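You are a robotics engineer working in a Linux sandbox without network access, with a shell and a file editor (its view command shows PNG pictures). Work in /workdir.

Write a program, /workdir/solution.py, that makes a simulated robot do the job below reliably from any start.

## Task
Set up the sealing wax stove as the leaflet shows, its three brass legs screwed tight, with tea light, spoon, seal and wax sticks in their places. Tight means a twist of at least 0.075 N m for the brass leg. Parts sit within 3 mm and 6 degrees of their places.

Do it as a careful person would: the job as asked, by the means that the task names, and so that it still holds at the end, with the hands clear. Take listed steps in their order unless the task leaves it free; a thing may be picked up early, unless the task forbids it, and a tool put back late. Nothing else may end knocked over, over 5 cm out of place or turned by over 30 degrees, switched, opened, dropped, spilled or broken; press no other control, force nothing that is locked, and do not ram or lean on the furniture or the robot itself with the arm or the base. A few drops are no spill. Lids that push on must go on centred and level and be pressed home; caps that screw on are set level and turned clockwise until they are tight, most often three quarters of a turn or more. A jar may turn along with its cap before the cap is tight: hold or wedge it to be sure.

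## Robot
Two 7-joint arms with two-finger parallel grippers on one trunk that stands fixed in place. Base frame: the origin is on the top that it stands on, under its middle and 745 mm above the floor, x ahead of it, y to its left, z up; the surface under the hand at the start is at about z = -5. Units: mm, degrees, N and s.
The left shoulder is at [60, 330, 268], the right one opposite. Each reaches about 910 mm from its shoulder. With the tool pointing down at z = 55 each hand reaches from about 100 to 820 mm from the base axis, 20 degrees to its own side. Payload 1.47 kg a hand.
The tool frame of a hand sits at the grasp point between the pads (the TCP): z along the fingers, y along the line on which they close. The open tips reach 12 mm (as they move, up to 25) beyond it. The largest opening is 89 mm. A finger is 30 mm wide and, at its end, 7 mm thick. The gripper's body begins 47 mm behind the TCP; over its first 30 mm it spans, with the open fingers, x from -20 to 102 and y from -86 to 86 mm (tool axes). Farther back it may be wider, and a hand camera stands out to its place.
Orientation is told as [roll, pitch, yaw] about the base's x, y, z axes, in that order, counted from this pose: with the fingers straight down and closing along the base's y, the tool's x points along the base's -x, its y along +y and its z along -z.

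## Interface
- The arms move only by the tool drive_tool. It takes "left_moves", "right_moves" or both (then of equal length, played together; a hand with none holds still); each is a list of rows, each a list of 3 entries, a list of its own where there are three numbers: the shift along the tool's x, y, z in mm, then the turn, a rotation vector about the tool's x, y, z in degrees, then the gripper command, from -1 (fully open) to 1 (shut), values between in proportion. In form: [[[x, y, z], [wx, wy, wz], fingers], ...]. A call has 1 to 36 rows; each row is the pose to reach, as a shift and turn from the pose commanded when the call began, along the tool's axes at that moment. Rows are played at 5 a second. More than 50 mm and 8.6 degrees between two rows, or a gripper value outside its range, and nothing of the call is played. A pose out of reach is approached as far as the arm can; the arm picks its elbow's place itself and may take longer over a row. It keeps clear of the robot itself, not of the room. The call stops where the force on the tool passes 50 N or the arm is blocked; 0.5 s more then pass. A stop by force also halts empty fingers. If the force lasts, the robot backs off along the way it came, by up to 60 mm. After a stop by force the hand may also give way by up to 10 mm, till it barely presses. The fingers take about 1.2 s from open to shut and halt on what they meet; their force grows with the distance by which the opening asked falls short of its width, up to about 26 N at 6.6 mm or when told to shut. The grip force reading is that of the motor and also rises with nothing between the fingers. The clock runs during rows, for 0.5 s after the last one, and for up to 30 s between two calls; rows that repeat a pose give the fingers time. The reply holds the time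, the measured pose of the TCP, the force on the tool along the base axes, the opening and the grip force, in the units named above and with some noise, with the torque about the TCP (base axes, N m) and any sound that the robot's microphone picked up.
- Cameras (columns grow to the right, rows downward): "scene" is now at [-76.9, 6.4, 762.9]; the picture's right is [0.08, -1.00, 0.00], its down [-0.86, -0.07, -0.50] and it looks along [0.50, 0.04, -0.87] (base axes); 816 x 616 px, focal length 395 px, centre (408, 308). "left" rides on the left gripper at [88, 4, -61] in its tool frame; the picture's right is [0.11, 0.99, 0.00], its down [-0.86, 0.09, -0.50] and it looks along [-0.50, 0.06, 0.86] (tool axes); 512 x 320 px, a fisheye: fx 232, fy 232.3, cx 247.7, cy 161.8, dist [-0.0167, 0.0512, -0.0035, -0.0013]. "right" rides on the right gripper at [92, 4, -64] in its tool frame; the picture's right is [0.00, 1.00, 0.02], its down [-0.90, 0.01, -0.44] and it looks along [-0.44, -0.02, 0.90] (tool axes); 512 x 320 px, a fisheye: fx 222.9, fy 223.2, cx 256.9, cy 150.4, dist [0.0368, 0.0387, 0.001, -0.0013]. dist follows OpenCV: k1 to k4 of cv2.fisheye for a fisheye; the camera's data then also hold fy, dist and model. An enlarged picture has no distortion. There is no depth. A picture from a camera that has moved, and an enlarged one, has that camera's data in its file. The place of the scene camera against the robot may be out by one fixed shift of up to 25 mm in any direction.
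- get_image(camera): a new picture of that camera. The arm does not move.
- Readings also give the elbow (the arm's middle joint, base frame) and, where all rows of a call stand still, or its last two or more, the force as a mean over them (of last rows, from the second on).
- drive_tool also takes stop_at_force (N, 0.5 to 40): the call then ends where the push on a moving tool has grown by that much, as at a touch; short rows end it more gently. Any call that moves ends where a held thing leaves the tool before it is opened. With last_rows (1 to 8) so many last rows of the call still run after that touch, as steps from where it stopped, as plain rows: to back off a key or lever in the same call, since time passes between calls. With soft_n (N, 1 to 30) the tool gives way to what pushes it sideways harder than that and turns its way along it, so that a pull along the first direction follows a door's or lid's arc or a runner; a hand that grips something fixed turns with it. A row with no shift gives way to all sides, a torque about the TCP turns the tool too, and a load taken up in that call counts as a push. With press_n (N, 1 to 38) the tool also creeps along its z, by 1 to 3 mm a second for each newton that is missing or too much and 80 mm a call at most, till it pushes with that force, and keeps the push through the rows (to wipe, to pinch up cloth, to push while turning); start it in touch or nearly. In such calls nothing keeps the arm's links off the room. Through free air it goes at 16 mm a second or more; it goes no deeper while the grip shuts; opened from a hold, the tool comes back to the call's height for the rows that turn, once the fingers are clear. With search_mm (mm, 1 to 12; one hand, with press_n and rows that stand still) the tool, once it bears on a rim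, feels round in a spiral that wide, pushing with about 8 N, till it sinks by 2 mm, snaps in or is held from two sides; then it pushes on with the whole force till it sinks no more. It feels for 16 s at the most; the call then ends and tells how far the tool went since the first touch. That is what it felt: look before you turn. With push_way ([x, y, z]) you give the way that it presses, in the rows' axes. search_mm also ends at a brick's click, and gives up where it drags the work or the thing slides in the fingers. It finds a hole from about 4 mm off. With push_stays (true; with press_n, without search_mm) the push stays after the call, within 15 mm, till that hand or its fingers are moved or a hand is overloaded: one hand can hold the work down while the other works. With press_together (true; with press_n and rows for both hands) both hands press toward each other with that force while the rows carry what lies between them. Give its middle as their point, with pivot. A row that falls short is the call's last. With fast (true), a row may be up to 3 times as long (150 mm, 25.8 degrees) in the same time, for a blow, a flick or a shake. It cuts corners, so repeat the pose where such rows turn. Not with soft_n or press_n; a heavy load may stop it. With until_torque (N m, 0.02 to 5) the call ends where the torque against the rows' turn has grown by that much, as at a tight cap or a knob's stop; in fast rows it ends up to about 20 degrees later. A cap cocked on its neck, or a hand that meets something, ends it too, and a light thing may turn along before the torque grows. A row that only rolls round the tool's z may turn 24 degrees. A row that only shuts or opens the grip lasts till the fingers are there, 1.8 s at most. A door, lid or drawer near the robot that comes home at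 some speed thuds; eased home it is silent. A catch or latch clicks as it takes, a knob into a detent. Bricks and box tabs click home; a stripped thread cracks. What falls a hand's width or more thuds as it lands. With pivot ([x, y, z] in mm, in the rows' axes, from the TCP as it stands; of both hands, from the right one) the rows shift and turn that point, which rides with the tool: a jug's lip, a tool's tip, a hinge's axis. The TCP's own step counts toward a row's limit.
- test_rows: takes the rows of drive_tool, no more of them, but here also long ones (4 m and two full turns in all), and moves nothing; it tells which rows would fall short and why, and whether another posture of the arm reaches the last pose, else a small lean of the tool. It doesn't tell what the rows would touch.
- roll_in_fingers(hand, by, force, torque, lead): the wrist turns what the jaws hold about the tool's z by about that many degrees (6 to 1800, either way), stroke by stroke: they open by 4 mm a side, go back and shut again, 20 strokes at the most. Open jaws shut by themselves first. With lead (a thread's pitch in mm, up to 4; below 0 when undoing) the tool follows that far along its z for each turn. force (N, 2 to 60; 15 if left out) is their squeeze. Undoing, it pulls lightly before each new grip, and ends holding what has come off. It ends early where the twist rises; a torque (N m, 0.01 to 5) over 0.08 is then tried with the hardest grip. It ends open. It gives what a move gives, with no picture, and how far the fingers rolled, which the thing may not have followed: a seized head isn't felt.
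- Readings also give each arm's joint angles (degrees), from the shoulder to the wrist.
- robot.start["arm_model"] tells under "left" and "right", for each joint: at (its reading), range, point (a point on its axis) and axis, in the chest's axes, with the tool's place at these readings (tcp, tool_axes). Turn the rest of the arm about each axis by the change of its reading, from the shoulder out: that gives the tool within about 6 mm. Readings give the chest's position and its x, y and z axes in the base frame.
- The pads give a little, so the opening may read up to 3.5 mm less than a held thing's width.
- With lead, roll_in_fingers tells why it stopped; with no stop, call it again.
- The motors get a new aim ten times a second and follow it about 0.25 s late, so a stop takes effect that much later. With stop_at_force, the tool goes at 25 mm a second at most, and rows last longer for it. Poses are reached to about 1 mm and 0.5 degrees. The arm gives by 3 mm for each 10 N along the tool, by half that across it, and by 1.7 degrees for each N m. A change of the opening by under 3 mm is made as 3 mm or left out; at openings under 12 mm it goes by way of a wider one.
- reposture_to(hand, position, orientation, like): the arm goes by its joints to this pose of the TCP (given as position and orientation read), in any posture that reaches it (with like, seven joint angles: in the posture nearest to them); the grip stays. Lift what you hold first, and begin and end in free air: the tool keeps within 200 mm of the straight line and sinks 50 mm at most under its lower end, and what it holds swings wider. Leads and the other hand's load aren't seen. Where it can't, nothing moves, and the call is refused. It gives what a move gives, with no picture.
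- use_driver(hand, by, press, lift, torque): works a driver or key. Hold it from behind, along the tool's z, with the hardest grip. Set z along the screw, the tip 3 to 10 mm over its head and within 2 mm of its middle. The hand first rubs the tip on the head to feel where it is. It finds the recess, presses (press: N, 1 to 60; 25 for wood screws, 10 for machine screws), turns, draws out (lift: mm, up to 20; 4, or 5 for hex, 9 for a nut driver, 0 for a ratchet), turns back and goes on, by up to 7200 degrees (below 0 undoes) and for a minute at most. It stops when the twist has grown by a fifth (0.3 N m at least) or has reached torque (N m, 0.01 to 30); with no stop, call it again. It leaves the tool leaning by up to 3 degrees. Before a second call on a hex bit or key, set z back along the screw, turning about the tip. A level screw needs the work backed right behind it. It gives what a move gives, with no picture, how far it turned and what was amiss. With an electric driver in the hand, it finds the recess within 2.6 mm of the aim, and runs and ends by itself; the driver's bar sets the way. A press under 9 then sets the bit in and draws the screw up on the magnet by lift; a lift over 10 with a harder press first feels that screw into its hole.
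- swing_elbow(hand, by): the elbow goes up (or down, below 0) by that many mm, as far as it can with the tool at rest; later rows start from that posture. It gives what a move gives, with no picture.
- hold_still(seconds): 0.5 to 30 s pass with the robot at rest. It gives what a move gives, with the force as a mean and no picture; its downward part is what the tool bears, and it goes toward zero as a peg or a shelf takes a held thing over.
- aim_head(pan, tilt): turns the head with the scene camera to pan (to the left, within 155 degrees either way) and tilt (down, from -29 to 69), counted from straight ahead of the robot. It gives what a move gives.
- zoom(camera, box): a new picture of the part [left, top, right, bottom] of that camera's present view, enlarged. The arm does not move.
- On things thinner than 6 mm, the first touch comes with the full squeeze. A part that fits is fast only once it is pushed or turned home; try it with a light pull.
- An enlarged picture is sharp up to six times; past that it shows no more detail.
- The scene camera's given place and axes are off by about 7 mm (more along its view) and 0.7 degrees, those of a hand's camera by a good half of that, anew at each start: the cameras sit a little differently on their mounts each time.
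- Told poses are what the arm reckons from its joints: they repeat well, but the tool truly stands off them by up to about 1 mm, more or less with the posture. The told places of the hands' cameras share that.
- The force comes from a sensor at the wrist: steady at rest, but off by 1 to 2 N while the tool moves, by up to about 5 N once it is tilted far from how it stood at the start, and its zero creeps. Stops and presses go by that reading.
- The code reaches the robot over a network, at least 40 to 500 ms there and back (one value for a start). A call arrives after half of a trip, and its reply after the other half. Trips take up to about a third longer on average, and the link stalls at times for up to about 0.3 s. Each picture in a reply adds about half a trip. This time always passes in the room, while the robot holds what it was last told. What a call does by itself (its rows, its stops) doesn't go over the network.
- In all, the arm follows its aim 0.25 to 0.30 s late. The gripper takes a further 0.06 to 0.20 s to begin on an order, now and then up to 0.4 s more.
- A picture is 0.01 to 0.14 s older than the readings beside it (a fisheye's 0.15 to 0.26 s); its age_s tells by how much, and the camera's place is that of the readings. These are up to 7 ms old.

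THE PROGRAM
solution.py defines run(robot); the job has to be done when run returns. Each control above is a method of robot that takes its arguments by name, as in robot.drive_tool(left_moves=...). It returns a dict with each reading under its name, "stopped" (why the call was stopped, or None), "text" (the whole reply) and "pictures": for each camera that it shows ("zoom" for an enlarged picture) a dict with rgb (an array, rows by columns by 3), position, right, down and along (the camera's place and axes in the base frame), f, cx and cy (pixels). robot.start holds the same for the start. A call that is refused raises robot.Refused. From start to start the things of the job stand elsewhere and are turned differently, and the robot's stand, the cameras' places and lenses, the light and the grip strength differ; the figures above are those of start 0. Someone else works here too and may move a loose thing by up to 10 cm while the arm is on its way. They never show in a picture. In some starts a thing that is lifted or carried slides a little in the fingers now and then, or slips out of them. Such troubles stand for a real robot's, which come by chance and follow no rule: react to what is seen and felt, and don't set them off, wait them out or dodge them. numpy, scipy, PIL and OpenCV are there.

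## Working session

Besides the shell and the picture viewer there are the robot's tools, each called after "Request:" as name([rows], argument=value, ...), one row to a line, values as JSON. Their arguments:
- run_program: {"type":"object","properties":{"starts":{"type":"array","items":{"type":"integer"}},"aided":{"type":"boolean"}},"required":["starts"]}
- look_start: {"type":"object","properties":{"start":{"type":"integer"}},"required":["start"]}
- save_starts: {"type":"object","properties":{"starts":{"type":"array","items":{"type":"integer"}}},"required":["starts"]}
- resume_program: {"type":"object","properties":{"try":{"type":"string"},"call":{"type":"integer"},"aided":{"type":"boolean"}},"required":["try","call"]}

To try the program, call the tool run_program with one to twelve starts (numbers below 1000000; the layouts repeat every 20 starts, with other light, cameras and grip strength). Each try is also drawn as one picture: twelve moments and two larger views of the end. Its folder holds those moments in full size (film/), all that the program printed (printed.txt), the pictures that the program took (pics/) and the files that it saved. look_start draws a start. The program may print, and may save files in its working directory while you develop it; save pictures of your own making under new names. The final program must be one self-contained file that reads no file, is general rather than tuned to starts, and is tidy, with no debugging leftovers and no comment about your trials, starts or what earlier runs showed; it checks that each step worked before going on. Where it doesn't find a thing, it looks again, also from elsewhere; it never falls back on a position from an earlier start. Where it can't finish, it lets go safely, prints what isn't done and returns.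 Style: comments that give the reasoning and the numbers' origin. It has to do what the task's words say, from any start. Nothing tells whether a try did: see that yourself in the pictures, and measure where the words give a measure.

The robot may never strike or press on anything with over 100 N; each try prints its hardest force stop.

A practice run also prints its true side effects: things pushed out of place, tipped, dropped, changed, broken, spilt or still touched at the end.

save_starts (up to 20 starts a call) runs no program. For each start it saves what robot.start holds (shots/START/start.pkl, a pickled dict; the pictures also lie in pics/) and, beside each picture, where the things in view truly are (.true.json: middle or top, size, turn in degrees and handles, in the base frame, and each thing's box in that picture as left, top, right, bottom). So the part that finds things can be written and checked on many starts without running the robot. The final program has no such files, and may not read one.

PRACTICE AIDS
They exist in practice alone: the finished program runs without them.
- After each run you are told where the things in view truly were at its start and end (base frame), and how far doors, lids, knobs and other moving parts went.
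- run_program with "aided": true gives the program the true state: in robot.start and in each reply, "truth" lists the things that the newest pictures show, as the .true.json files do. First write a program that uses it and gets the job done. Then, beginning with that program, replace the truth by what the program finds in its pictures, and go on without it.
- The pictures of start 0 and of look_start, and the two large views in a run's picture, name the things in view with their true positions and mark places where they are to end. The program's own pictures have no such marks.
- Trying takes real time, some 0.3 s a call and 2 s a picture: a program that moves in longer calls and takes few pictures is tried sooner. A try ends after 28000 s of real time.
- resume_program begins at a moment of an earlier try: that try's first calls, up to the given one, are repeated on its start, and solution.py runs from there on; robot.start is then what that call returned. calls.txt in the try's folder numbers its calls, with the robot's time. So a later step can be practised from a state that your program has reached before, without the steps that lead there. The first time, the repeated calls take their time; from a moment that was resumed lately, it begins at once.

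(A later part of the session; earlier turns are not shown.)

```bash
cd /workdir; cat src/arm.py src/view.py
```

```text
class Trouble(Exception):
    """A step did not work out; the caller looks again and has another go."""


WIDE = 88.7
# The gripper's command against the opening that it gives.
OPENINGS, COMMANDS = [0, 7.9, 12.8, 22.0, 44.8, 66.8, WIDE], [1, 0.8, 0.7, 0.5, 0, -0.5, -1]
LINK_MARGIN = 14.0  # the links' spheres are good to about 10 mm, and the arm lands a few degrees off a posture asked
OWN_MARGIN = 28.0  # below this the robot may itself refuse a posture
TRAVEL_MARGIN = 22.0
REST = np.array([0.0, -25, 0, 125, 0, 80, 0])  # hand high and straight ahead of its shoulder, beside the board


class Arm:
    """One arm: what it was last told, how much room it has, and moves that keep it clear of everything known."""

    def __init__(self, bench, hand):
        self.bench, self.hand = bench, hand
        self.chain = Chain(bench.robot.start, hand)
        self.aim = self.measured()
        self.command = -1.0
        self.held, self.grip = None, None  # the thing in the fingers and its pose in the tool frame
        self.camera = Camera(hand, bench.robot.start["pictures"][hand])
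        self.bracket = inv(self.aim) @ camera_pose(self.camera.lens)  # the camera's told pose in the tool frame
        self.rng = np.random.default_rng(0)

    def read(self, name):
        return np.array(self.bench.readings[f"{self.hand}_{name}"], float)

    def measured(self):
        return pose(self.read("position"), axes_of(self.read("orientation")))

    @property
    def q(self):
        return self.read("joint angles")

    @property
    def opening(self):
        return float(self.read("grip_width"))

    @property
    def other(self):
        return next(arm for arm in self.bench.arms if arm is not self)

    def shape(self):
        """The hand and its load as spheres in the tool frame."""
        load = [carried(self.grip, self.held.spheres())] if self.held else []
        return np.concatenate([hand_spheres(self.opening)] + load)

    def spheres(self):
        return np.r_[arm_spheres(self.chain, self.q), carried(self.measured(), hand_spheres(self.opening))]

    def spheres_at_rest(self):
        return np.r_[arm_spheres(self.chain, REST), carried(self.chain.forward(REST), hand_spheres(WIDE))]

    def own_room(self, q, shape, other):
        """In postures q, the room from wrist and hand to the own shoulder, and from this arm to the other."""
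        links = np.concatenate([arm_spheres(self.chain, q), carried(self.chain.forward(q), shape[shape[:, 3] > 6])], 1)
        ends = np.cumsum([len(spheres) for spheres in LINK_SPHERES.values()])
        return np.minimum(sphere_gap(links[:, ends[3]:], links[:, :ends[1]]), sphere_gap(links[:, ends[0]:], other))

    def link_room(self, q, shape, solids, other):
        """The room that the links have to spare in postures q."""
        return np.minimum(gaps(arm_spheres(self.chain, q, 1), solids).min(1) - LINK_MARGIN,
                          self.own_room(q, shape, other) - OWN_MARGIN)

    def posture_for(self, poses, shape, solids):
        """(cost, q): the best posture at the first pose from which the arm can run straight through the others."""
        start = self.chain.postures(poses[0], 10.0, 8.0)
        start = now = start[(np.abs(start[:, [2, 4]]) < [100, 130]).all(1)]
        room, jump = np.full(len(start), FAR), np.zeros(len(start))
        other = self.other.spheres_at_rest()
        for i, target in enumerate(poses):
            if i:
                options = self.chain.postures(target, 3.0, 5.0)
                if not len(options):
                    return None
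                apart = np.linalg.norm(now[:, None] - options, axis=-1)
                now, jump = options[apart.argmin(1)], np.maximum(jump, apart.min(1))
            if not len(now):
                return None
            room = np.minimum(room, self.link_room(now, shape, solids, other))
        # Elbow up, wrist untwisted and away from its straight (singular) state, and room to spare.
        cost = (np.abs(start[:, 2]) + 0.4 * np.abs(start[:, 4]) + 3 * np.clip(20 - now[:, 5], 0, 25)
                + 3 * np.maximum(0, 50 - now[:, 3]) + np.maximum(0, np.abs(start[:, 0] - 40) - 70)
                + 4 * np.maximum(0, 15 - room) + jump)
        cost[(room < 0) | (jump > 60)] = np.inf
        return (cost.min(), start[cost.argmin()]) if np.isfinite(cost.min()) else None

    def path_to(self, goal, level=False):
        """Postures that lead to the goal by straight runs in joint space (two random trees, then short cuts).

        With level, what is upright in the hand now stays so within 20 degrees.
        """
        shape, solids, other = self.shape(), self.bench.solids(but=self.held), self.other.spheres()
        up = self.measured()[2, :3]
        ends = np.array([self.q, goal])

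        def room(q):
            tool = self.chain.forward(q)
            return np.stack([self.link_room(q, shape, solids, other),
                             gaps(carried(tool, shape), solids).min(1) - TRAVEL_MARGIN,
                             100 * level * (tool[:, 2, :3] @ up - np.cos(np.radians(20)))], 1)

        # An end may itself be tight (the arm can start close to the wall): near it, no tighter will do.
        short = np.minimum(room(ends) - 0.5, 0)

        def free(a, b):
            q = np.linspace(a, b, int(np.abs((b - a) * [1, 1, 1, 1, 0.6, 0.6, 0.3]).max() / 1.5) + 2)
            nearness = np.clip(1.2 - np.linalg.norm((q[:, None] - ends)[..., :6], axis=-1) / 25, 0, 1)
            return bool((room(q) >= (nearness[..., None] * short).min(1)).all())

        if free(*ends):
            return [goal]
        low = np.maximum(np.minimum(ends.min(0), REST) - 35, self.chain.low + 8)
        high = np.minimum(np.maximum(ends.max(0), REST) + 35, self.chain.high - 8)
        trees = [[[ends[0]]], [[ends[1]]]]
        for i in range(400):
            sample = self.rng.uniform(low, high)
            if i % 3 < 2:  # mostly postures with the hand high and pointing down
                sample[1:6] = REST[1:6] + self.rng.uniform(-20, 25) * np.array([1, 0, -1, 0, 0])
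                sample[[3, 5]] += self.rng.uniform(-10, 15) * np.array([1, -1])
            met = []
            for tree in trees:
                branch = min(tree, key=lambda b: np.linalg.norm((b[-1] - sample)[:6]))
                if free(branch[-1], sample):
                    tree.append(branch + [sample])
                    met.append(tree[-1])
                elif free(branch[-1], 0.7 * branch[-1] + 0.3 * sample):
                    tree.append(branch + [0.7 * branch[-1] + 0.3 * sample])
            if len(met) == 2:
                way, path, at = met[0] + met[1][-2::-1], [], 0
                while at < len(way) - 1:
                    at = next(j for j in range(len(way) - 1, at, -1) if j == at + 1 or free(way[at], way[j]))
                    path.append(way[at])
                return path
        raise Trouble(f"no clear way for the {self.hand} arm")

    def travel(self, goal, target=None, level=False):
        """Go through free air to a posture; target is the tool's exact pose there.

        reposture_to keeps the elbow on the plan, but where it dislikes a posture, or at the shoulder's singular
        state, it picks another one and a way there that nobody checked. So it gets only short, roomy pieces;
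        drive_tool does the others, and the way is planned anew whenever the links have strayed from it.
        """
        target = self.chain.forward(goal) if target is None else target
        path = self.path_to(goal, level)
        for _ in range(60):
            start, shape = self.q, hand_spheres(self.opening)
            pieces = np.ceil(np.abs((path[0] - start) / [45, 45, 45, 45, 60, 60, 170]).max() + 1e-6)
            run = np.linspace(start, start + (path[0] - start) / pieces, 12)
            body = np.concatenate([arm_spheres(self.chain, run, 1), carried(self.chain.forward(run), shape)], 1)
            roomy = (min(self.own_room(run, shape, self.other.spheres()).min(), gaps(body, MAST + FEET).min()) > 38
                     and abs(run[-1, 1]) > 7 and abs(run[-1, 5]) > 10)
            if not roomy:
                pieces = np.ceil(np.abs((path[0] - start) / [30, 30, 30, 30, 40, 40, 50]).max() + 1e-6)
            q = start + (path[0] - start) / pieces
            path = path[1:] if pieces == 1 else path
            if roomy:
                self.aim = self.chain.forward(q) if path else target
                reply = self.call("reposture_to", hand=self.hand, position=self.aim[:3, 3].tolist(),
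                                  orientation=orientation_of(self.aim[:3, :3]).tolist(), like=q.tolist())
            else:
                track = list(self.chain.forward(np.linspace(start, q, min(int(np.abs(q - start).sum() / 5) + 3, 35))))
                reply = self.play(track[1:] + ([] if path else [target]))
            if reply["stopped"]:
                raise Trouble(reply["stopped"])
            if np.linalg.norm((self.measured() - self.aim)[:3, 3]) > 6:
                raise Trouble(f"the {self.hand} arm fell short")
            if not path:
                return
            if np.abs(arm_spheres(self.chain, self.q, 2) - arm_spheres(self.chain, q, 2)).max() > 8:
                path = self.path_to(goal, level)
        raise Trouble(f"the {self.hand} arm does not keep to its way")

    def rest(self):
        if np.abs(self.q - REST)[:6].max() > 8:
            self.travel(np.r_[REST[:6], np.clip(self.q[6], -150, 150)])

    def call(self, name, **arguments):
        try:
            reply = self.bench.call(name, **arguments)
        except Trouble:
            self.aim = self.measured()
            raise
        if reply["stopped"]:
            self.aim = self.measured()
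        if self.held and self.opening < 3:
            lost, self.held.pose, self.held = self.held, None, None
            raise Trouble(f"the {lost.name} slipped out of the fingers")
        return reply

    def drive(self, target=None, opening=None, step=15.0, turn=6.0, settle=1, **options):
        """Move straight to the target, by at most step mm and turn degrees a row, and stay for settle rows."""
        target = self.aim if target is None else target
        if opening is not None:
            self.command = float(np.interp(opening, OPENINGS, COMMANDS))
        change = inv(self.aim) @ target
        shift, spin = change[:3, 3], rotvec(change[:3, :3])
        n = int(np.clip(np.ceil(max(np.linalg.norm(shift) / step, np.linalg.norm(spin) / turn)), 1, 36 - settle))
        parts = np.minimum(np.arange(1, n + settle + 1) / n, 1)
        return self.play([self.aim @ pose(shift * k, from_rotvec(spin * k)) for k in parts], **options)

    def settle_at(self, target):
        """Move to the target, and then once more by what the readings say is left, which can be half a millimetre."""
        self.drive(target, step=4, turn=3, settle=2)
        left = (target - self.measured())[:3, 3]
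        if 0.15 < np.linalg.norm(left) < 1.5:
            self.drive(shifted(target, left), settle=2)

    def touch(self, target, step=1.5):
        """Move gently toward the target; gives whether something stopped the hand on the way.

        The force reading wavers by a newton or two on the move, so a stop counts only if it comes twice in one place.
        """
        for _ in range(6):
            before = self.measured()
            if not self.drive(target, step=step, stop_at_force=5)["stopped"]:
                return False
            if np.linalg.norm((self.measured() - before)[:3, 3]) < 0.5:
                break
            step = min(step, 2)
        return True

    def play(self, poses, **options):
        """One drive_tool call with a row for each pose."""
        changes = inv(self.aim) @ np.array(poses)
        rows = [[t[:3, 3].tolist(), rotvec(t[:3, :3]).tolist(), self.command] for t in changes]
        self.aim = poses[-1]
        reply = self.call("drive_tool", **{f"{self.hand}_moves": rows}, **options)
        if "press_n" in options or "soft_n" in options:
            self.aim = self.measured()
        return reply


# A colour is (log red/green, log blue/green, log lightness), counted from the marble's white. Each material spans a
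# range of these, in light and in the hand's shadow; brass also mirrors the green mat.
MATERIALS = {
    "brass": [(-0.35, 0.42), (-3.0, -0.7), (-3.0, 1.0)],
    "copper": [(0.38, 0.62), (-1.1, -0.35), (-2.2, 0.5)],
    "red wax": [(0.55, 2.0), (-0.5, 0.2), (-2.2, 0.2)],
    "blue wax": [(-0.9, 0.0), (0.17, 1.2), (-2.2, 0.2)],
    "white": [(-0.07, 0.07), (-0.16, 0.08), (-1.2, 0.6)],
    "dark wood": [(0.11, 0.36), (-0.36, 0.0), (-2.2, -0.6)],
    "light wood": [(0.17, 0.34), (-0.6, -0.22), (-1.6, 0.0)],
    "mat": [(-0.8, -0.22), (-0.4, 0.05), (-2.5, -0.3)],
}
MATERIALS = {name: np.array(ranges, np.float32) for name, ranges in MATERIALS.items()}


def likeness(colours, material):
    """1 for colours within the material's range, falling off softly outside it."""
    beyond = np.maximum(np.maximum(material[..., 0] - colours, colours - material[..., 1]), 0)
    return np.exp(-(beyond**2) @ np.float32([0.08, 0.13, 0.25]) ** -2)


def edginess(inner, outer, material):
    """From 0 to 1, how much two colours look like the inside and the outside of an edge of that material."""
    step = np.sqrt((inner - outer) ** 2 @ np.float32([1, 1, 0.3]))
    return step / (step + 0.15) * (0.2 + 0.8 * likeness(inner, material)) * (1 - 0.55 * likeness(outer, material))


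class Camera:
    """What is found out about a camera: how it truly sits against its told pose, and what white looks like to it."""

    def __init__(self, name, picture):
        self.name, self.lens = name, picture
        self.mount = np.eye(4)
        self.white = np.full(3, np.log(170))

    def box(self, told, centre, radius):
        """The box in the plain picture that holds a ball, with the camera at the told pose."""
        middle = apply(inv(told @ self.mount), centre)
        local = middle + radius * rot(middle, np.arange(0, 360, 30)) @ unit(np.cross(middle, Y))
        flat = local[:, :2] / np.maximum(local[:, 2:], 1.0)
        if self.lens.get("model") == "fisheye":
            tangent = np.linalg.norm(flat, axis=1, keepdims=True)
            angle = np.arctan(tangent)
            flat = flat / tangent * angle * np.polyval(np.r_[self.lens["dist"][::-1], 1], angle**2)
        pixels = flat * self.lens["f"] + [self.lens["cx"], self.lens["cy"]]
        size = np.array(self.lens["rgb"].shape[1::-1])
        span = np.clip(np.ptp(pixels, axis=0), 104, size)  # a smaller box would be enlarged past its sharpness
        low = np.clip((pixels.min(0) + pixels.max(0) - span) / 2, 0, size - span)
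        return [int(v) for v in np.r_[low, low + span]]


class View:
    """A picture without distortion, with its camera's told pose and the spheres of the arms that may hide things."""

    def __init__(self, picture, camera, arms=np.zeros((0, 4))):
        self.rgb, self.camera, self.arms = picture["rgb"], camera, arms
        self.f, self.centre = picture["f"], np.array([picture["cx"], picture["cy"]]) - 0.5
        self.told = camera_pose(picture)
        self.plain = cv2.GaussianBlur(self.rgb.astype(np.float32), (0, 0), 0.8) + 6  # the offset quiets dark grain
        self.balance()

    def balance(self):
        """Logarithms make a colour's ratios the same in light and in shadow."""
        r, g, b = cv2.split(np.log(self.plain) - self.camera.white.astype(np.float32))
        self.colours = cv2.merge([r - g, b - g, np.maximum(np.maximum(r, g), b)])

    @property
    def pose(self):
        return self.told @ self.camera.mount

    @property
    def eye(self):
        return self.pose[:3, 3]

    def project(self, points):
        t = self.pose
        local = (np.asarray(points, float) - t[:3, 3]) @ t[:3, :3]
        return self.centre + self.f * local[..., :2] / np.maximum(local[..., 2:], 1.0)

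    def on_level(self, pixels, height):
        flat = (np.asarray(pixels, float) - self.centre) / self.f
        rays = np.concatenate([flat, np.ones_like(flat[..., :1])], -1) @ self.pose[:3, :3].T
        return self.eye + rays * (height - self.eye[2]) / np.minimum(rays[..., 2:], -1e-3)

    def inside(self, pixels, border=2):
        return ((pixels >= border) & (pixels < np.array(self.rgb.shape[1::-1]) - 1 - border)).all(-1)

    def scale(self, point):
        """Pixels to the millimetre at a point."""
        return self.f / max((point - self.eye) @ self.pose[:3, 2], 10)

    def sees(self, points, solids=()):
        """Which points lie in the picture with no arm and none of the solids in front of them."""
        return self.inside(self.project(points), 4) & in_sight(self.eye, points, self.arms, solids)

    def edges(self, pixels, inward, materials, reach):
        """The best edge within reach of each pixel, along its normal: (pixels, edginess).

        The materials pick the edge. The plain colours then place it, as logarithms would shift a blurred edge
        toward its darker side.
        """
        def across(image, half):
            return sample(image, pixels[:, None] + inward[:, None] * np.linspace(-half, half, 4 * half + 1)[:, None])

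        reach = int(np.clip(reach, 2, 90))
        offsets = np.linspace(-reach, reach, 4 * reach + 1)
        colours = across(self.colours, reach + 2)
        values = edginess(colours[:, 8:], colours[:, :-8], materials[:, None])
        best = (values * (1 - 0.4 * (offsets / reach) ** 2)).argmax(1)
        pixels = pixels + inward * offsets[best, None]
        plain = across(self.plain, 4)
        profile = np.einsum("nmc,nc->nm", plain, plain[:, -4:].mean(1) - plain[:, :4].mean(1))
        rise = np.maximum(profile[:, 2:] - profile[:, :-2], 1e-3) ** 3
        pixels = pixels + inward * (rise @ np.linspace(-3.5, 3.5, 15) / rise.sum(1))[:, None]
        return pixels, values[np.arange(len(best)), best]


def in_sight(eye, points, spheres, solids=()):
    """Which points have neither a sphere nor a solid between them and the eye."""
    rays, centres = points - eye, spheres[:, :3] - eye
    ahead = unit(rays) @ centres.T
    along = np.clip(ahead, 0, np.linalg.norm(rays, axis=1)[:, None])
    covered = (centres**2).sum(1) - 2 * along * ahead + along**2 < spheres[:, 3] ** 2
    covered &= np.linalg.norm(centres, axis=1) > spheres[:, 3] + 20  # not by the camera's own housing
    steps = np.r_[2:30:2, 30:130:5, 130:900:15]
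    probes = points[:, None] - unit(rays)[:, None] * steps[steps < np.linalg.norm(rays[0]) * 0.8][:, None]
    return ~covered.any(1) & (gaps(np.concatenate([probes, 0 * probes[..., :1]], -1), solids, 1.0) > 0).all(1)


def sample(image, pixels):
    """The image's values at pixels (n, m, 2), between the pixel centres too."""
    return cv2.remap(image, pixels.astype(np.float32), None, cv2.INTER_LINEAR, borderMode=cv2.BORDER_REPLICATE)


def camera_pose(picture):
    axes = np.array([picture["right"], picture["down"], picture["along"]]).T
    return pose(picture["position"], Rotation.from_matrix(axes).as_matrix())


def outline(thing, view, at, count):
    """The edges that the view would show of a thing at a pose: (its own points, inward normals, materials).

    They are the border of its convex pieces taken together, and the whole border of each mark and hole.
    """
    figures = []
    for material, points in thing.pieces + thing.marks + thing.holes:
        pixels = view.project(apply(at, points))
        k = cv2.convexHull(pixels.astype(np.float32), returnPoints=False)[:, 0]
        k = np.r_[k, k[0]]
        sides = np.diff(pixels[k], axis=0) + 1e-9
        way = np.r_[0, np.cumsum(np.linalg.norm(sides, axis=1))]
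        figures.append((material, points[k], pixels[k[:-1]], unit(sides) @ [[0, 1], [-1, 0]], way))
    spacing = sum(figure[4][-1] for figure in figures) / count
    found = []
    for i, (material, points, _, inward, way) in enumerate(figures):
        stops = np.arange(spacing / 2, way[-1], spacing)
        points = np.stack([np.interp(stops, way, column) for column in points.T], 1)
        pixels, keep = view.project(apply(at, points)), np.ones(len(stops), bool)
        for j, (_, _, corners, normals, _) in enumerate(figures[:len(thing.pieces)]):
            if j != i < len(thing.pieces):
                keep &= (pixels @ normals.T - (corners * normals).sum(1)).min(1) < -1
        sign = 1 if i < len(figures) - len(thing.holes) else -1
        found.append((points[keep], sign * inward[np.searchsorted(way, stops[keep]) - 1],
                      np.tile(MATERIALS[material], (keep.sum(), 1, 1))))
    return [np.concatenate(column) for column in zip(*found)]


def rate(thing, view, at, shifts, slack, solids=None):
    """How well the thing's edges show, give or take slack mm, at a pose moved by each of the shifts.

    Given solids, edges that they or the arms hide count only a little against it.
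    """
    points, inward, materials = outline(thing, view, at, 70 if np.size(shifts) > 3 else thing.detail)
    points = apply(at, points)
    seen = np.ones(len(points), bool) if solids is None else view.sees(points, solids)
    pixels = view.project(points + np.reshape(shifts, (-1, 1, 3)))
    step = inward * max(slack * view.scale(points[0]), 2.0)
    values = edginess(sample(view.colours, pixels + step), sample(view.colours, pixels - step), materials)
    return (values * view.inside(pixels)) @ seen / (0.8 * seen.sum() + 0.2 * len(seen))


def align(arrange, spread, reaches, solids=()):
    """Find the numbers x, about spread from zero, for which the edges of things best meet those in the pictures.

    arrange(x) gives a list of (thing, view, pose). Each round looks for edges within the next reach (mm) and takes
    a few Gauss-Newton steps in which stray edges count ever less.
    """
    x, spread = np.zeros(len(spread)), np.array(spread, float)
    for reach in reaches:
        sightings = []
        for thing, view, at in arrange(x):
            points, inward, materials = outline(thing, view, at, thing.detail)
            world = apply(at, points)
            scale = view.scale(world.mean(0))
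            pixels, values = view.edges(view.project(world), inward, materials, reach * scale)
            weights = np.sqrt(np.clip(2 * values - 0.16, 0, 1) * view.sees(world, solids))
            sightings.append((points, pixels, inward / max(0.6, reach * scale / 5), weights))
        trust = np.concatenate([sighting[3] for sighting in sightings])

        def misfits(numbers):
            return np.concatenate([((view.project(apply(at, points)) - pixels) * inward).sum(1) for
                                   (_, view, at), (points, pixels, inward, _) in zip(arrange(numbers), sightings)])

        slope = np.array([misfits(x + nudge) - misfits(x - nudge) for nudge in np.eye(len(x)) * 0.005]).T * 100
        for _ in range(4):
            now = misfits(x)
            weights = 0.4 * trust / np.sqrt(1 + now**2)  # neighbouring edge points err together, hence the 0.4
            x = x - np.linalg.lstsq(np.r_[slope * weights[:, None], np.diag(1 / spread)],
                                    np.r_[now * weights, x / spread], rcond=None)[0]
    arrange(x)
    return x


def fit(thing, views, at, spread, solids=(), reaches=(4, 2.5, 1.5, 1), axes=np.eye(3)):
    """The thing's pose near at; spread tells how far it may shift along and turn about the axes.

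    An arm stands a little off its told pose, differently in each posture, so each of several views may stray.
    """
    def moved(x):
        middle = apply(at, thing.middle)
        return pose(middle + axes @ x[:3], from_rotvec(axes @ x[3:6])) @ shifted(at, -middle)

    def arrange(x):
        return [(thing, view, shifted(moved(x), view.told[:3, :2] @ stray))
                for view, stray in zip(views, x[6:].reshape(-1, 2))]

    strays = [0.4 if len(views) > 1 else 0.001] * 2 * len(views)
    return moved(align(arrange, list(spread) + strays, reaches, solids))
```

```bash
cd /workdir; cat src/parts.py src/calib.py
```

```text
def lathe(*profile, at=(0, 0, 0), axes=np.eye(3)):
    """Points of a convex turned shape, from (radius, height) pairs."""
    return np.concatenate([rot(Z, np.arange(0, 360, 6)) @ [r, 0, z] for r, z in profile]) @ axes.T + at


def block(x, y, bottom, top, corner, at=(0, 0, 0)):
    """Points of a box with half sides x and y and rounded upright edges."""
    arcs = lathe((corner, bottom), (corner, top))
    return arcs + np.sign(arcs) * [x - corner, y - corner, 0] + at


ALONG_X = rot(Y, 90)  # lays a shape's z axis along x
LYING = rot(Y, -90)  # lays a thing down with its x axis up


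class Thing:
    """A part of the kit in its own frame: the origin is the middle of its underside, z points up when it is seated.

    All sizes were measured in hand camera pictures of the largest kit; a kit's parts all share one scale.
    """
    pieces, marks, holes = [], [], []  # (material, points) of its convex pieces, and of figures on its surface
    unseen = np.zeros((0, 3))  # more points of its shape, which give no reliable edge
    bulk = []  # (low corner, high corner, round) of the solids that hold it
    balls = None  # spheres that hold it
    heart = (0, 0, 0)  # a point in the first piece, whose colour gives the thing away
    heart_share = 0.4  # how much of the picture round the heart has that colour at least
    sure = 0.5  # the rating of its edges that chance does not reach
    rests = [(np.eye(3), 0)]  # (axes, height of the origin) for each way in which it can lie
    period = 0  # the turn about z after which it looks the same; 0 if round
    width = 0  # between the fingers
    entry = 0  # how far above its seat it first meets the seat's rim or pins
    detail = 160  # edge points in a fit

    def __init__(self, name, scale):
        self.name, self.scale = name, scale
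        self.pieces, self.marks, self.holes = ([(material, points * scale) for material, points in figures]
                                               for figures in (self.pieces, self.marks, self.holes))
        self.points = np.concatenate([points for _, points in self.pieces] + [self.unseen * scale])
        self.middle = (self.points.min(0) + self.points.max(0)) / 2
        self.radius = np.linalg.norm(self.points - self.middle, axis=1).max()
        self.heart, self.width, self.entry = np.multiply(self.heart, scale), self.width * scale, self.entry * scale
        self.pose = None  # where it was last seen
        self.seat = None  # where it belongs
        self.not_at = []  # where a close look showed that it is not
        self.done = False

    @property
    def centre(self):
        return apply(self.pose, self.middle)

    @property
    def upright(self):
        return self.pose[2, 2] > 0.9

    def spheres(self):
        return self.balls * self.scale

    def solids(self):
        return [Solid(self.pose, np.multiply(low, self.scale), np.multiply(high, self.scale), round_)
                for low, high, round_ in self.bulk]

    def plausible(self, view, at):
        return True

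    def turns(self):
        """The turns about z that leave it alike."""
        return [pose(axes=axes) for axes in rot(Z, np.arange(0, 360, self.period or 15))]

    def clasp(self, point, axes, depth, aside=0.0, pitch=0.0, width=None):
        """(tool pose, width) with the point between the pads, depth mm behind their tips and aside of their middle."""
        width = width or self.width
        at = pose(np.multiply(point, self.scale), axes @ rot(Y, pitch))
        return at @ pose((-aside, 0, depth - tip_reach(width))), width

    def holds(self):
        """(cost, tool pose in its frame, width, fit for seating) for each way to hold it, short of its turns."""
        raise NotImplementedError

    def side_holds(self, heights, length):
        """Holds on a long thing that lies; a pitched hand need not come down quite level to stand it up."""
        for flip, pitch, height, depth in product((0, 180), (-60, -45, -28, -14, 0, 14, 28, 45, 60), heights, (0, 2)):
            # The pads' lowest corner ends 1.5 mm short of the thing's underside.
            beyond = self.width / 2 - 1.5 - depth
            lean = np.radians(pitch)
            aside = np.clip(-16 * lean / 0.5, -16 + beyond, 16 - beyond)
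            depth_in = (beyond - (16 - abs(aside)) * abs(np.sin(lean))) / np.cos(lean)
            cost = abs(height - heights[0]) + 8 * depth + 0.5 * abs(pitch)
            yield cost, *self.clasp((0, 0, height), LYING @ rot(Z, flip), depth_in, aside, pitch), False
        for flip in (90, 270):  # by its ends, where something lies close along its side
            yield 60, *self.clasp((0, 0, length / 2), LYING @ rot(Z, flip), 3.5, width=length * self.scale), False


class Leg(Thing):
    pieces = [("brass", lathe((7.4, 0), (7.25, 44), (6.4, 45))), ("brass", lathe((2.85, 44), (2.85, 52), (1.6, 54)))]
    bulk = [((-7.5, -7.5, 0), (7.5, 7.5, 45), True), ((-3, -3, 45), (3, 3, 54), True)]
    balls = beads((0, 0, 6), (0, 0, 47), 8)
    heart, width, entry = (0, 0, 25), 15, 10
    rests = [(LYING, 7.5), (np.eye(3), 0)]

    def holds(self):
        yield 0, *self.clasp((0, 0, 20), DOWN, 0), True  # from above, as it has to be turned about the tool's z
        yield from self.side_holds((28, 20, 36), 54)


class TeaLight(Thing):
    pieces = [("white", lathe((19, 16)))]
    unseen = lathe((19, 0))  # the cup mirrors whatever it stands on
    bulk = [((-19, -19, 0), (19, 19, 17), True)]
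    balls = np.c_[rot(Z, np.arange(0, 360, 45)) @ [11, 0, 8], np.full(8, 9)]
    heart, width, entry = (0, 0, 16), 38, 8

    def plausible(self, view, at):
        """Its empty recess has the same outline, but is darker than the marble round it."""
        circles = apply(at, lathe((11, 16), (27, 16)) * self.scale)
        inner, outer = np.median(sample(view.colours, view.project(circles).reshape(2, -1, 2))[..., 2], 1)
        return inner > outer - 0.3

    def holds(self):
        for aside in (9, -9):  # off centre, so that the fingers pass between the legs
            yield 5 * (aside < 0), *self.clasp((0, 0, 10), DOWN, 0, aside), True
        for pitch in (0, -30, 30):
            yield 20, *self.clasp((0, 0, 8), DOWN, 2, -pitch / 3.5, pitch), False


LEG_PLACES = rot(Z, [180, 60, -60]) @ [35, 0, 0]


class Ring(Thing):
    pieces = [("dark wood", lathe((45, 1.2), (45, 9.3)))]
    holes = [("dark wood", lathe((3.8, 10), at=at)) for at in LEG_PLACES] * 2 + [("dark wood", lathe((17, 10)))]
    unseen = lathe((44, 0), (44, 10), (17, 0), (30, 0))
    bulk = [((-45, -45, 0), (45, 45, 10), True)]
    balls = np.c_[rot(Z, np.arange(0, 360, 15)) @ [39, 0, 5], np.full(24, 7)]
    heart, sure, period, entry, detail = (0, 0, 10), 0.25, 120, 9, 300

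    def holds(self):
        """By its rim. Where that is too wide for the jaws, the pads' edges take it by a chord beside its middle."""
        radius = 45 * self.scale
        half = min(radius, WIDE / 2 - 1.3)
        aside = 15 + np.sqrt(radius**2 - half**2) if half < radius else 0
        for yaw in range(0, 120, 15):
            yield 0, *self.clasp((0, 0, 1.5), DOWN @ rot(Z, yaw), 0, aside, width=2 * half), True


class Spoon(Thing):
    pieces = [("copper", np.r_[lathe((21, 11), (21, 13))]), ("copper", lathe((13, 0), (16, 11))),
              ("copper", lathe((1.7, 20), (1.7, 46), at=(0, 0, 17), axes=ALONG_X)),
              ("dark wood", lathe((4.6, 46), (5.5, 47), (5.5, 99), (4.6, 100), at=(0, 0, 17.4), axes=ALONG_X))]
    bulk = [((-21, -21, 0), (21, 21, 13), True), ((20, -2, 12), (46, 2, 19), False),
            ((46, -5.7, 11.7), (100, 5.7, 23), False)]
    balls = np.r_[np.c_[rot(Z, np.arange(0, 360, 45)) @ [14, 0, 8], np.full(8, 8)], beads((25, 0, 17), (95, 0, 17), 6)]
    heart, heart_share, sure, period, width, entry = (0, 0, 12), 0.25, 0.42, 360, 11, 11
    rests = [(rot(Y, 8), 1.8), (rot(Y, -2), 0)]  # on its handle's end, or with the handle on a block

    def holds(self):
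        for flip, x, pitch, depth in product((0, 180), (61, 56, 75, 88), (0, -8, 8, -25, 25), (4, 2.5)):
            cost = abs(x - 61) + abs(pitch) + 10 * (4 - depth)
            yield cost, *self.clasp((x, 0, 17.4), DOWN @ rot(Z, flip), depth, -pitch / 2.5, pitch), x < 70


class Seal(Thing):
    pieces = [("brass", lathe((12.5, 0.8), (12.5, 9), (6, 12))), ("brass", lathe((6, 11), (6, 22))),
              ("light wood", lathe((8.1, 21.5), (6.5, 33))),
              ("light wood", lathe((6.5, 33), (10.1, 50), (12.2, 61), (12, 64), (10.2, 73), (8.2, 77), (4, 78.4)))]
    unseen = lathe((12, 0))
    bulk = [((-12.5, -12.5, 0), (12.5, 12.5, 78), True)]
    balls = beads((0, 0, 10), (0, 0, 66), 13.5)
    heart, heart_share, sure, width, entry = (0, 0, 6), 0.15, 0.42, 24, 7
    rests = [(np.eye(3), 0), (LYING, 12.4)]

    def holds(self):
        for pitch, depth, aside in product((0, -25, 25, 50), (13, 6), (0, -9, 9)):
            yield 0.5 * abs(pitch) + 13 - depth + abs(aside), *self.clasp((0, 0, 62), DOWN, depth, aside, pitch), True
        yield from self.side_holds((61, 54, 5), 78)


class Stick(Thing):
    bulk = [((-5.5, -5.5, 0), (5.5, 5.5, 80), False)]
    balls = beads((0, 0, 6), (0, 0, 74), 8)
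    heart, sure, period, width, entry = (0, 0, 50), 0.42, 90, 11, 14
    rests = [(np.eye(3), 0), (LYING, 5.5)]

    def __init__(self, colour, scale):
        self.pieces = [(f"{colour} wax", np.r_[block(5.45, 5.45, 0.9, 79, 1), block(4.6, 4.6, 0, 79.8, 1)])]
        super().__init__(f"{colour} wax stick", scale)

    def holds(self):
        for pitch, depth, aside in product((0, -25, 25, 50), (22, 14, 8), (0, -10, 10)):
            cost = 0.5 * abs(pitch) + 22 - depth + abs(aside)
            yield cost, *self.clasp((0, 0, 80 - depth / 2), DOWN, depth / 2, aside, pitch), True
        yield from self.side_holds((52, 40, 64), 80)


STOVE_PLACE, SEAL_PLACE, STICK_PLACES = np.array([-48, 0, 0]), (78, -28, 0), [(56, 36, 0), (90, 36, 0)]


class Base(Thing):
    """The marble base, counted from the middle of its top; brass rims mark its recesses."""
    pieces = [("white", block(105, 55, -22, 0, 9))]
    marks = [("brass", lathe((22.25, 0), at=STOVE_PLACE)), ("brass", lathe((15.55, 0), at=SEAL_PLACE))]
    marks += [("brass", block(8.4, 8.4, 0, 0, 1.5, at)) for at in STICK_PLACES]
    marks += [("brass", lathe((2.8, 0), (2.8, 7.5), (1.7, 9.5), at=STOVE_PLACE + at)) for at in LEG_PLACES]
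    bulk = [((-105, -55, -22), (105, 55, 0), False), ((35.7, -4.3, 0), (44.3, 4.3, 51), True),
            ((36, -10.3, 51), (44, 10.3, 63.5), False)]
    heart, period, detail = (0, 0, 0), 360, 500


class Board(Thing):
    """The green board that the base is fixed on, with its holders and pegs, in the base's frame."""
    pieces = [("mat", block(330, 160, -22, -22, 1, (0, 20, 0)))]
    bulk = [((-330, -140, -40), (330, 180, -22), False),
            ((155, 55, -22), (205, 105, -8), False), ((265, 65, -22), (275, 95, -8), False)]
    bulk += [((225, y, -22), (305, y + 8.5, -8), False) for y in (-75, -53.5)]
    bulk += [((a, -75, -22), (b, -45, -8), False) for a, b in ((225, 236.5), (249.5, 280.5), (293.5, 305))]
    bulk += [((x - 2.5, -72.5, -22), (x + 2.5, -67.5, -13), True) for x in (-280, -220, -160)]
    bulk += [((-2000, -2000, -200), (2000, 2000, -34), False)]  # the bench top under it


def alike(thing, a, b):
    """The pose that looks like a and lies nearest to b."""
    spin = a[:3, :3].T @ b[:3, :3]
    angle = np.degrees(np.arctan2(spin[1, 0] - spin[0, 1], spin[0, 0] + spin[1, 1]))
    return a @ pose(axes=rot(Z, np.round(angle / thing.period) * thing.period if thing.period else angle))


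def apart(thing, a, b):
    """(mm, degrees) between two poses of a thing."""
    a = alike(thing, a, b)
    return np.linalg.norm(apply(a - b, thing.middle)), np.linalg.norm(rotvec(a[:3, :3].T @ b[:3, :3]))


def levels(points, floors, grow=0.0):
    """The height of the highest floor at each point, with the floors' edges moved out by grow."""
    height = np.full(len(points), -99.0)
    for floor in floors:
        over = floor.distance(np.c_[points[:, :2], np.full(len(points), floor.frame[2, 3])]) < grow
        height = np.maximum(height, np.where(over, floor.top, -99))
    return height


def search(thing, view, floors, solids, count=3):
    """The likeliest poses of a thing that rests on one of the floors, as (rating, pose), the best first.

    Wherever the colour of its heart shows, its outline is tried in every way that it can lie; the best are fitted.
    """
    solids = [solid for solid in solids if solid not in floors]
    scale = view.scale(view.on_level(np.array(view.rgb.shape[1::-1]) / 2, floors[0].top))
    span = min(np.ptp(thing.pieces[0][1][:, 0]), 60)
    share = cv2.blur(likeness(view.colours, MATERIALS[thing.pieces[0][0]]), (int(0.8 * span * scale) + 1,) * 2)
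    step = max(int(2.5 * scale), 1)
    seeds = np.argwhere(share[::step, ::step] > thing.heart_share)[:, ::-1] * step
    tried = []
    for (axes, height), floor in product(thing.rests, floors):
        rest = pose(Z * height * thing.scale, axes)
        heart = apply(rest, thing.heart)
        places = view.on_level(seeds, floor.top + heart[2])
        places = places[(levels(places, floors, -6) <= floor.top) & (levels(places, floors, 6) >= floor.top)]
        if len(places):
            places = places[view.sees(places, solids)]
        period = thing.period if axes[2, 2] > 0.5 else 360
        cells = (places[:, :2] // 50) @ [1, 1000]
        for cell in np.unique(cells):
            group = places[cells == cell]
            for yaw in np.arange(0, period or 1, 6 if thing.radius > 42 else 10):
                at = pose(group.mean(0), rot(Z, yaw)) @ shifted(rest, -heart)
                ratings = rate(thing, view, at, group - group.mean(0), 2.2)
                tried += [(ratings[i], shifted(at, group[i] - group.mean(0))) for i in np.argsort(-ratings)[:2]]
    fitted = []
    for _, at in distinct(thing, tried, 3 * count + 3, 20):
        for doubt, spread in ((0, (10, 10, 0.1, 0.3, 0.3, 15)), (0.06, (10, 10, 1, 6, 6, 15))):  # flat, or leaning
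            at = fit(thing, [view], at, spread, solids, (5, 3, 2, 1))
            core = carried(shifted(at, 8 * Z), thing.spheres()) * [1, 1, 1, 0]
            if gaps(core, solids).min() > -3 and thing.plausible(view, at):
                fitted.append((rating_of(thing, [view], at, solids, 1.0) - doubt, at))
    return distinct(thing, fitted, 2 * count, 20)


def distinct(thing, rated, count, degrees):
    """The best few of the (rating, pose) that differ from each other."""
    kept = []
    for rating, at in sorted(rated, key=first, reverse=True)[:400]:
        if len(kept) < count and not any(np.less(apart(thing, at, b), (10, degrees)).all() for _, b in kept):
            kept.append((rating, at))
    return kept


def rating_of(thing, views, at, solids, slack=0.8):
    return np.mean([rate(thing, view, at, [0, 0, 0], slack, solids)[0] for view in views])


def best_fit(thing, views, starts, spread, solids, axes=np.eye(3)):
    """(rating, pose) of the best fit from several starts, also tried turned about the thing's own axis."""
    def fitted(at):
        at = fit(thing, views, at, spread, solids, (4, 3, 2, 1.2, 0.8), axes)
        return rating_of(thing, views, at, solids), at

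    best = max(map(fitted, starts), key=first)
    if thing.period in (90, 120) and spread[5] > 5:
        turned = [best[1] @ pose(axes=axes) for axes in rot(Z, np.arange(6, thing.period - 5, 3))]
        turned.sort(key=lambda at: -rating_of(thing, views, at, solids, 1.2))
        best = max([best, fitted(turned[0]), fitted(turned[2])], key=first)
    return best


def triangulate(thing, views, at, floors, solids):
    """(rating, pose) from several views, given a pose that fits the first but for its height and lean."""
    middle = apply(at, thing.middle)
    shifts = np.outer(np.arange(-16, 24, 1.5), unit(views[0].eye - middle))
    tried = []
    for lean in product((0, -9, 9), (0, -9, 9), [0]):
        leaning = pose(middle, from_rotvec(lean)) @ shifted(at, -middle)
        ratings = sum(rate(thing, view, leaning, shifts, 1.5) for view in views)
        tried.append((ratings.max(), shifted(leaning, shifts[ratings.argmax()])))
    starts = [at] + [start for _, start in sorted(tried, key=first)[-3:]]
    rating, at = best_fit(thing, views, starts, (8, 8, 8, 8, 8, 15), solids)
    # The floor's height is known better than two views tell it.
    points = apply(at, thing.points)
    above = (points[:, 2] - levels(points, floors)).min()
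    if abs(above) < 2.5:
        at = fit(thing, views, shifted(at, -above * Z), (3, 3, 0.01, 0.3, 0.3, 3), solids, (1.5, 1))
    return rating, at


def sized(frame, scale):
    return frame @ np.diag([scale, scale, scale, 1])


USUAL_SCALE = 0.96
USUAL_TOP = 28.0  # the bench lies at about z = -5, the board is 12 mm thick and the base 22


def rough_base(view):
    """The base's frame, to a few centimetres, from the outline of the green board in a scene picture."""
    green = (likeness(view.colours, MATERIALS["mat"]) > 0.7).astype(np.uint8)
    pixels = np.argwhere(cv2.morphologyEx(green, cv2.MORPH_OPEN, np.ones((5, 5))))[:, ::-1]
    points = view.on_level(pixels, USUAL_TOP - 22)[:, :2]
    if len(points) < 2000:
        raise Trouble("the green board is not in view")
    points = points[np.linalg.norm(points - np.median(points, 0), axis=1) < 480]
    (x, y), (a, b), angle = cv2.minAreaRect(points.astype(np.float32))
    yaw = wrap(angle + 90 * (a > b), 180) - 90  # its length runs to the robot's right
    return pose((x, y, USUAL_TOP), rot(Z, yaw)) @ pose((0, -20, 0))


def spot_base(view, guess):
    """The base's frame as one view shows it, near a guess; its marble also sets that camera's white."""
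    base = Base("base", USUAL_SCALE)
    shifts = np.array(list(product(range(-60, 61, 4), range(-120, 121, 4), [0])))
    tried = []
    for yaw in range(-8, 9, 2):
        at = guess @ pose(axes=rot(Z, yaw))
        ratings = rate(base, view, at, shifts, 6) + rate(base, view, at, shifts, 3)
        tried.append((ratings.max(), shifted(at, shifts[ratings.argmax()])))
    at = fit(base, [view], max(tried, key=first)[1], (20, 20, 0.01, 0.01, 0.01, 5), reaches=(10, 8))
    marble = apply(at, list(product((-92, -70, -10, 10, 25), (-42, -30, 30, 42), [0])))
    colours = np.log(sample(view.plain, view.project(marble)[None])[0])
    view.camera.white = np.median(colours - colours[:, 1:2], 0) + np.percentile(colours[:, 1], 80)
    view.balance()
    return at


def calibrate(hand_views, scene_views, guess, top=None):
    """Fit the base's frame and scale together with the mounts of the cameras; gives (frame, scale).

    A hand camera's mount shows in views with the hand turned different ways. Only its place along the fingers does
    not: that needs top, the height of the base as the fingers felt it.
    """
    base, board = Base("base", 1), Board("board", 1)
    views = hand_views + scene_views
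    cameras = list({view.camera: None for view in views})
    spotted = [spot_base(view, guess) for view in views]
    start = pose(np.median([at[:3, 3] for at in spotted[:len(hand_views)]], 0), spotted[0][:3, :3])
    start[2, 3] = start[2, 3] if top is None else top
    scene = scene_views[-1]
    scene_shift = scene.camera.mount[:3, 3] + (start - spotted[-1])[:3, 3] @ scene.told[:3, :3]

    def frame_and_scale(x):
        return shifted(start @ pose(axes=rot(Z, x[3])), x[:3]), USUAL_SCALE + x[4] / 100

    def arrange(x):
        at = sized(*frame_and_scale(x))
        mounts, strays = np.split(x[5:], [6 * len(cameras)])
        for camera, mount in zip(cameras, mounts.reshape(-1, 6)):
            camera.mount = pose(mount[:3] + scene_shift * (camera is scene.camera), from_rotvec(mount[3:]))
        return ([(base, view, shifted(at, stray)) for view, stray in zip(hand_views, strays.reshape(-1, 3))]
                + [(thing, view, at) for view in scene_views for thing in (base, board)])

    # The spreads are the errors that the robot's description gives, the arm's own stray in each posture last.
    spread = ([20, 20, 6 if top is None else 0.01, 3, 4] + [3, 3, 3, 0.3, 0.3, 0.3] * (len(cameras) - 1)
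              + [15, 15, 15, 0.6, 0.6, 0.6] + [0.4] * 3 * len(hand_views))
    x = align(arrange, spread, (14, 10, 7, 5, 3, 2, 1.5, 1.5))
    if min(rate(thing, view, at, [0, 0, 0], 1.0, [])[0] for thing, view, at in arrange(x) if thing is base) < 0.35:
        raise Trouble("the base does not show clearly")
    return frame_and_scale(x)
```

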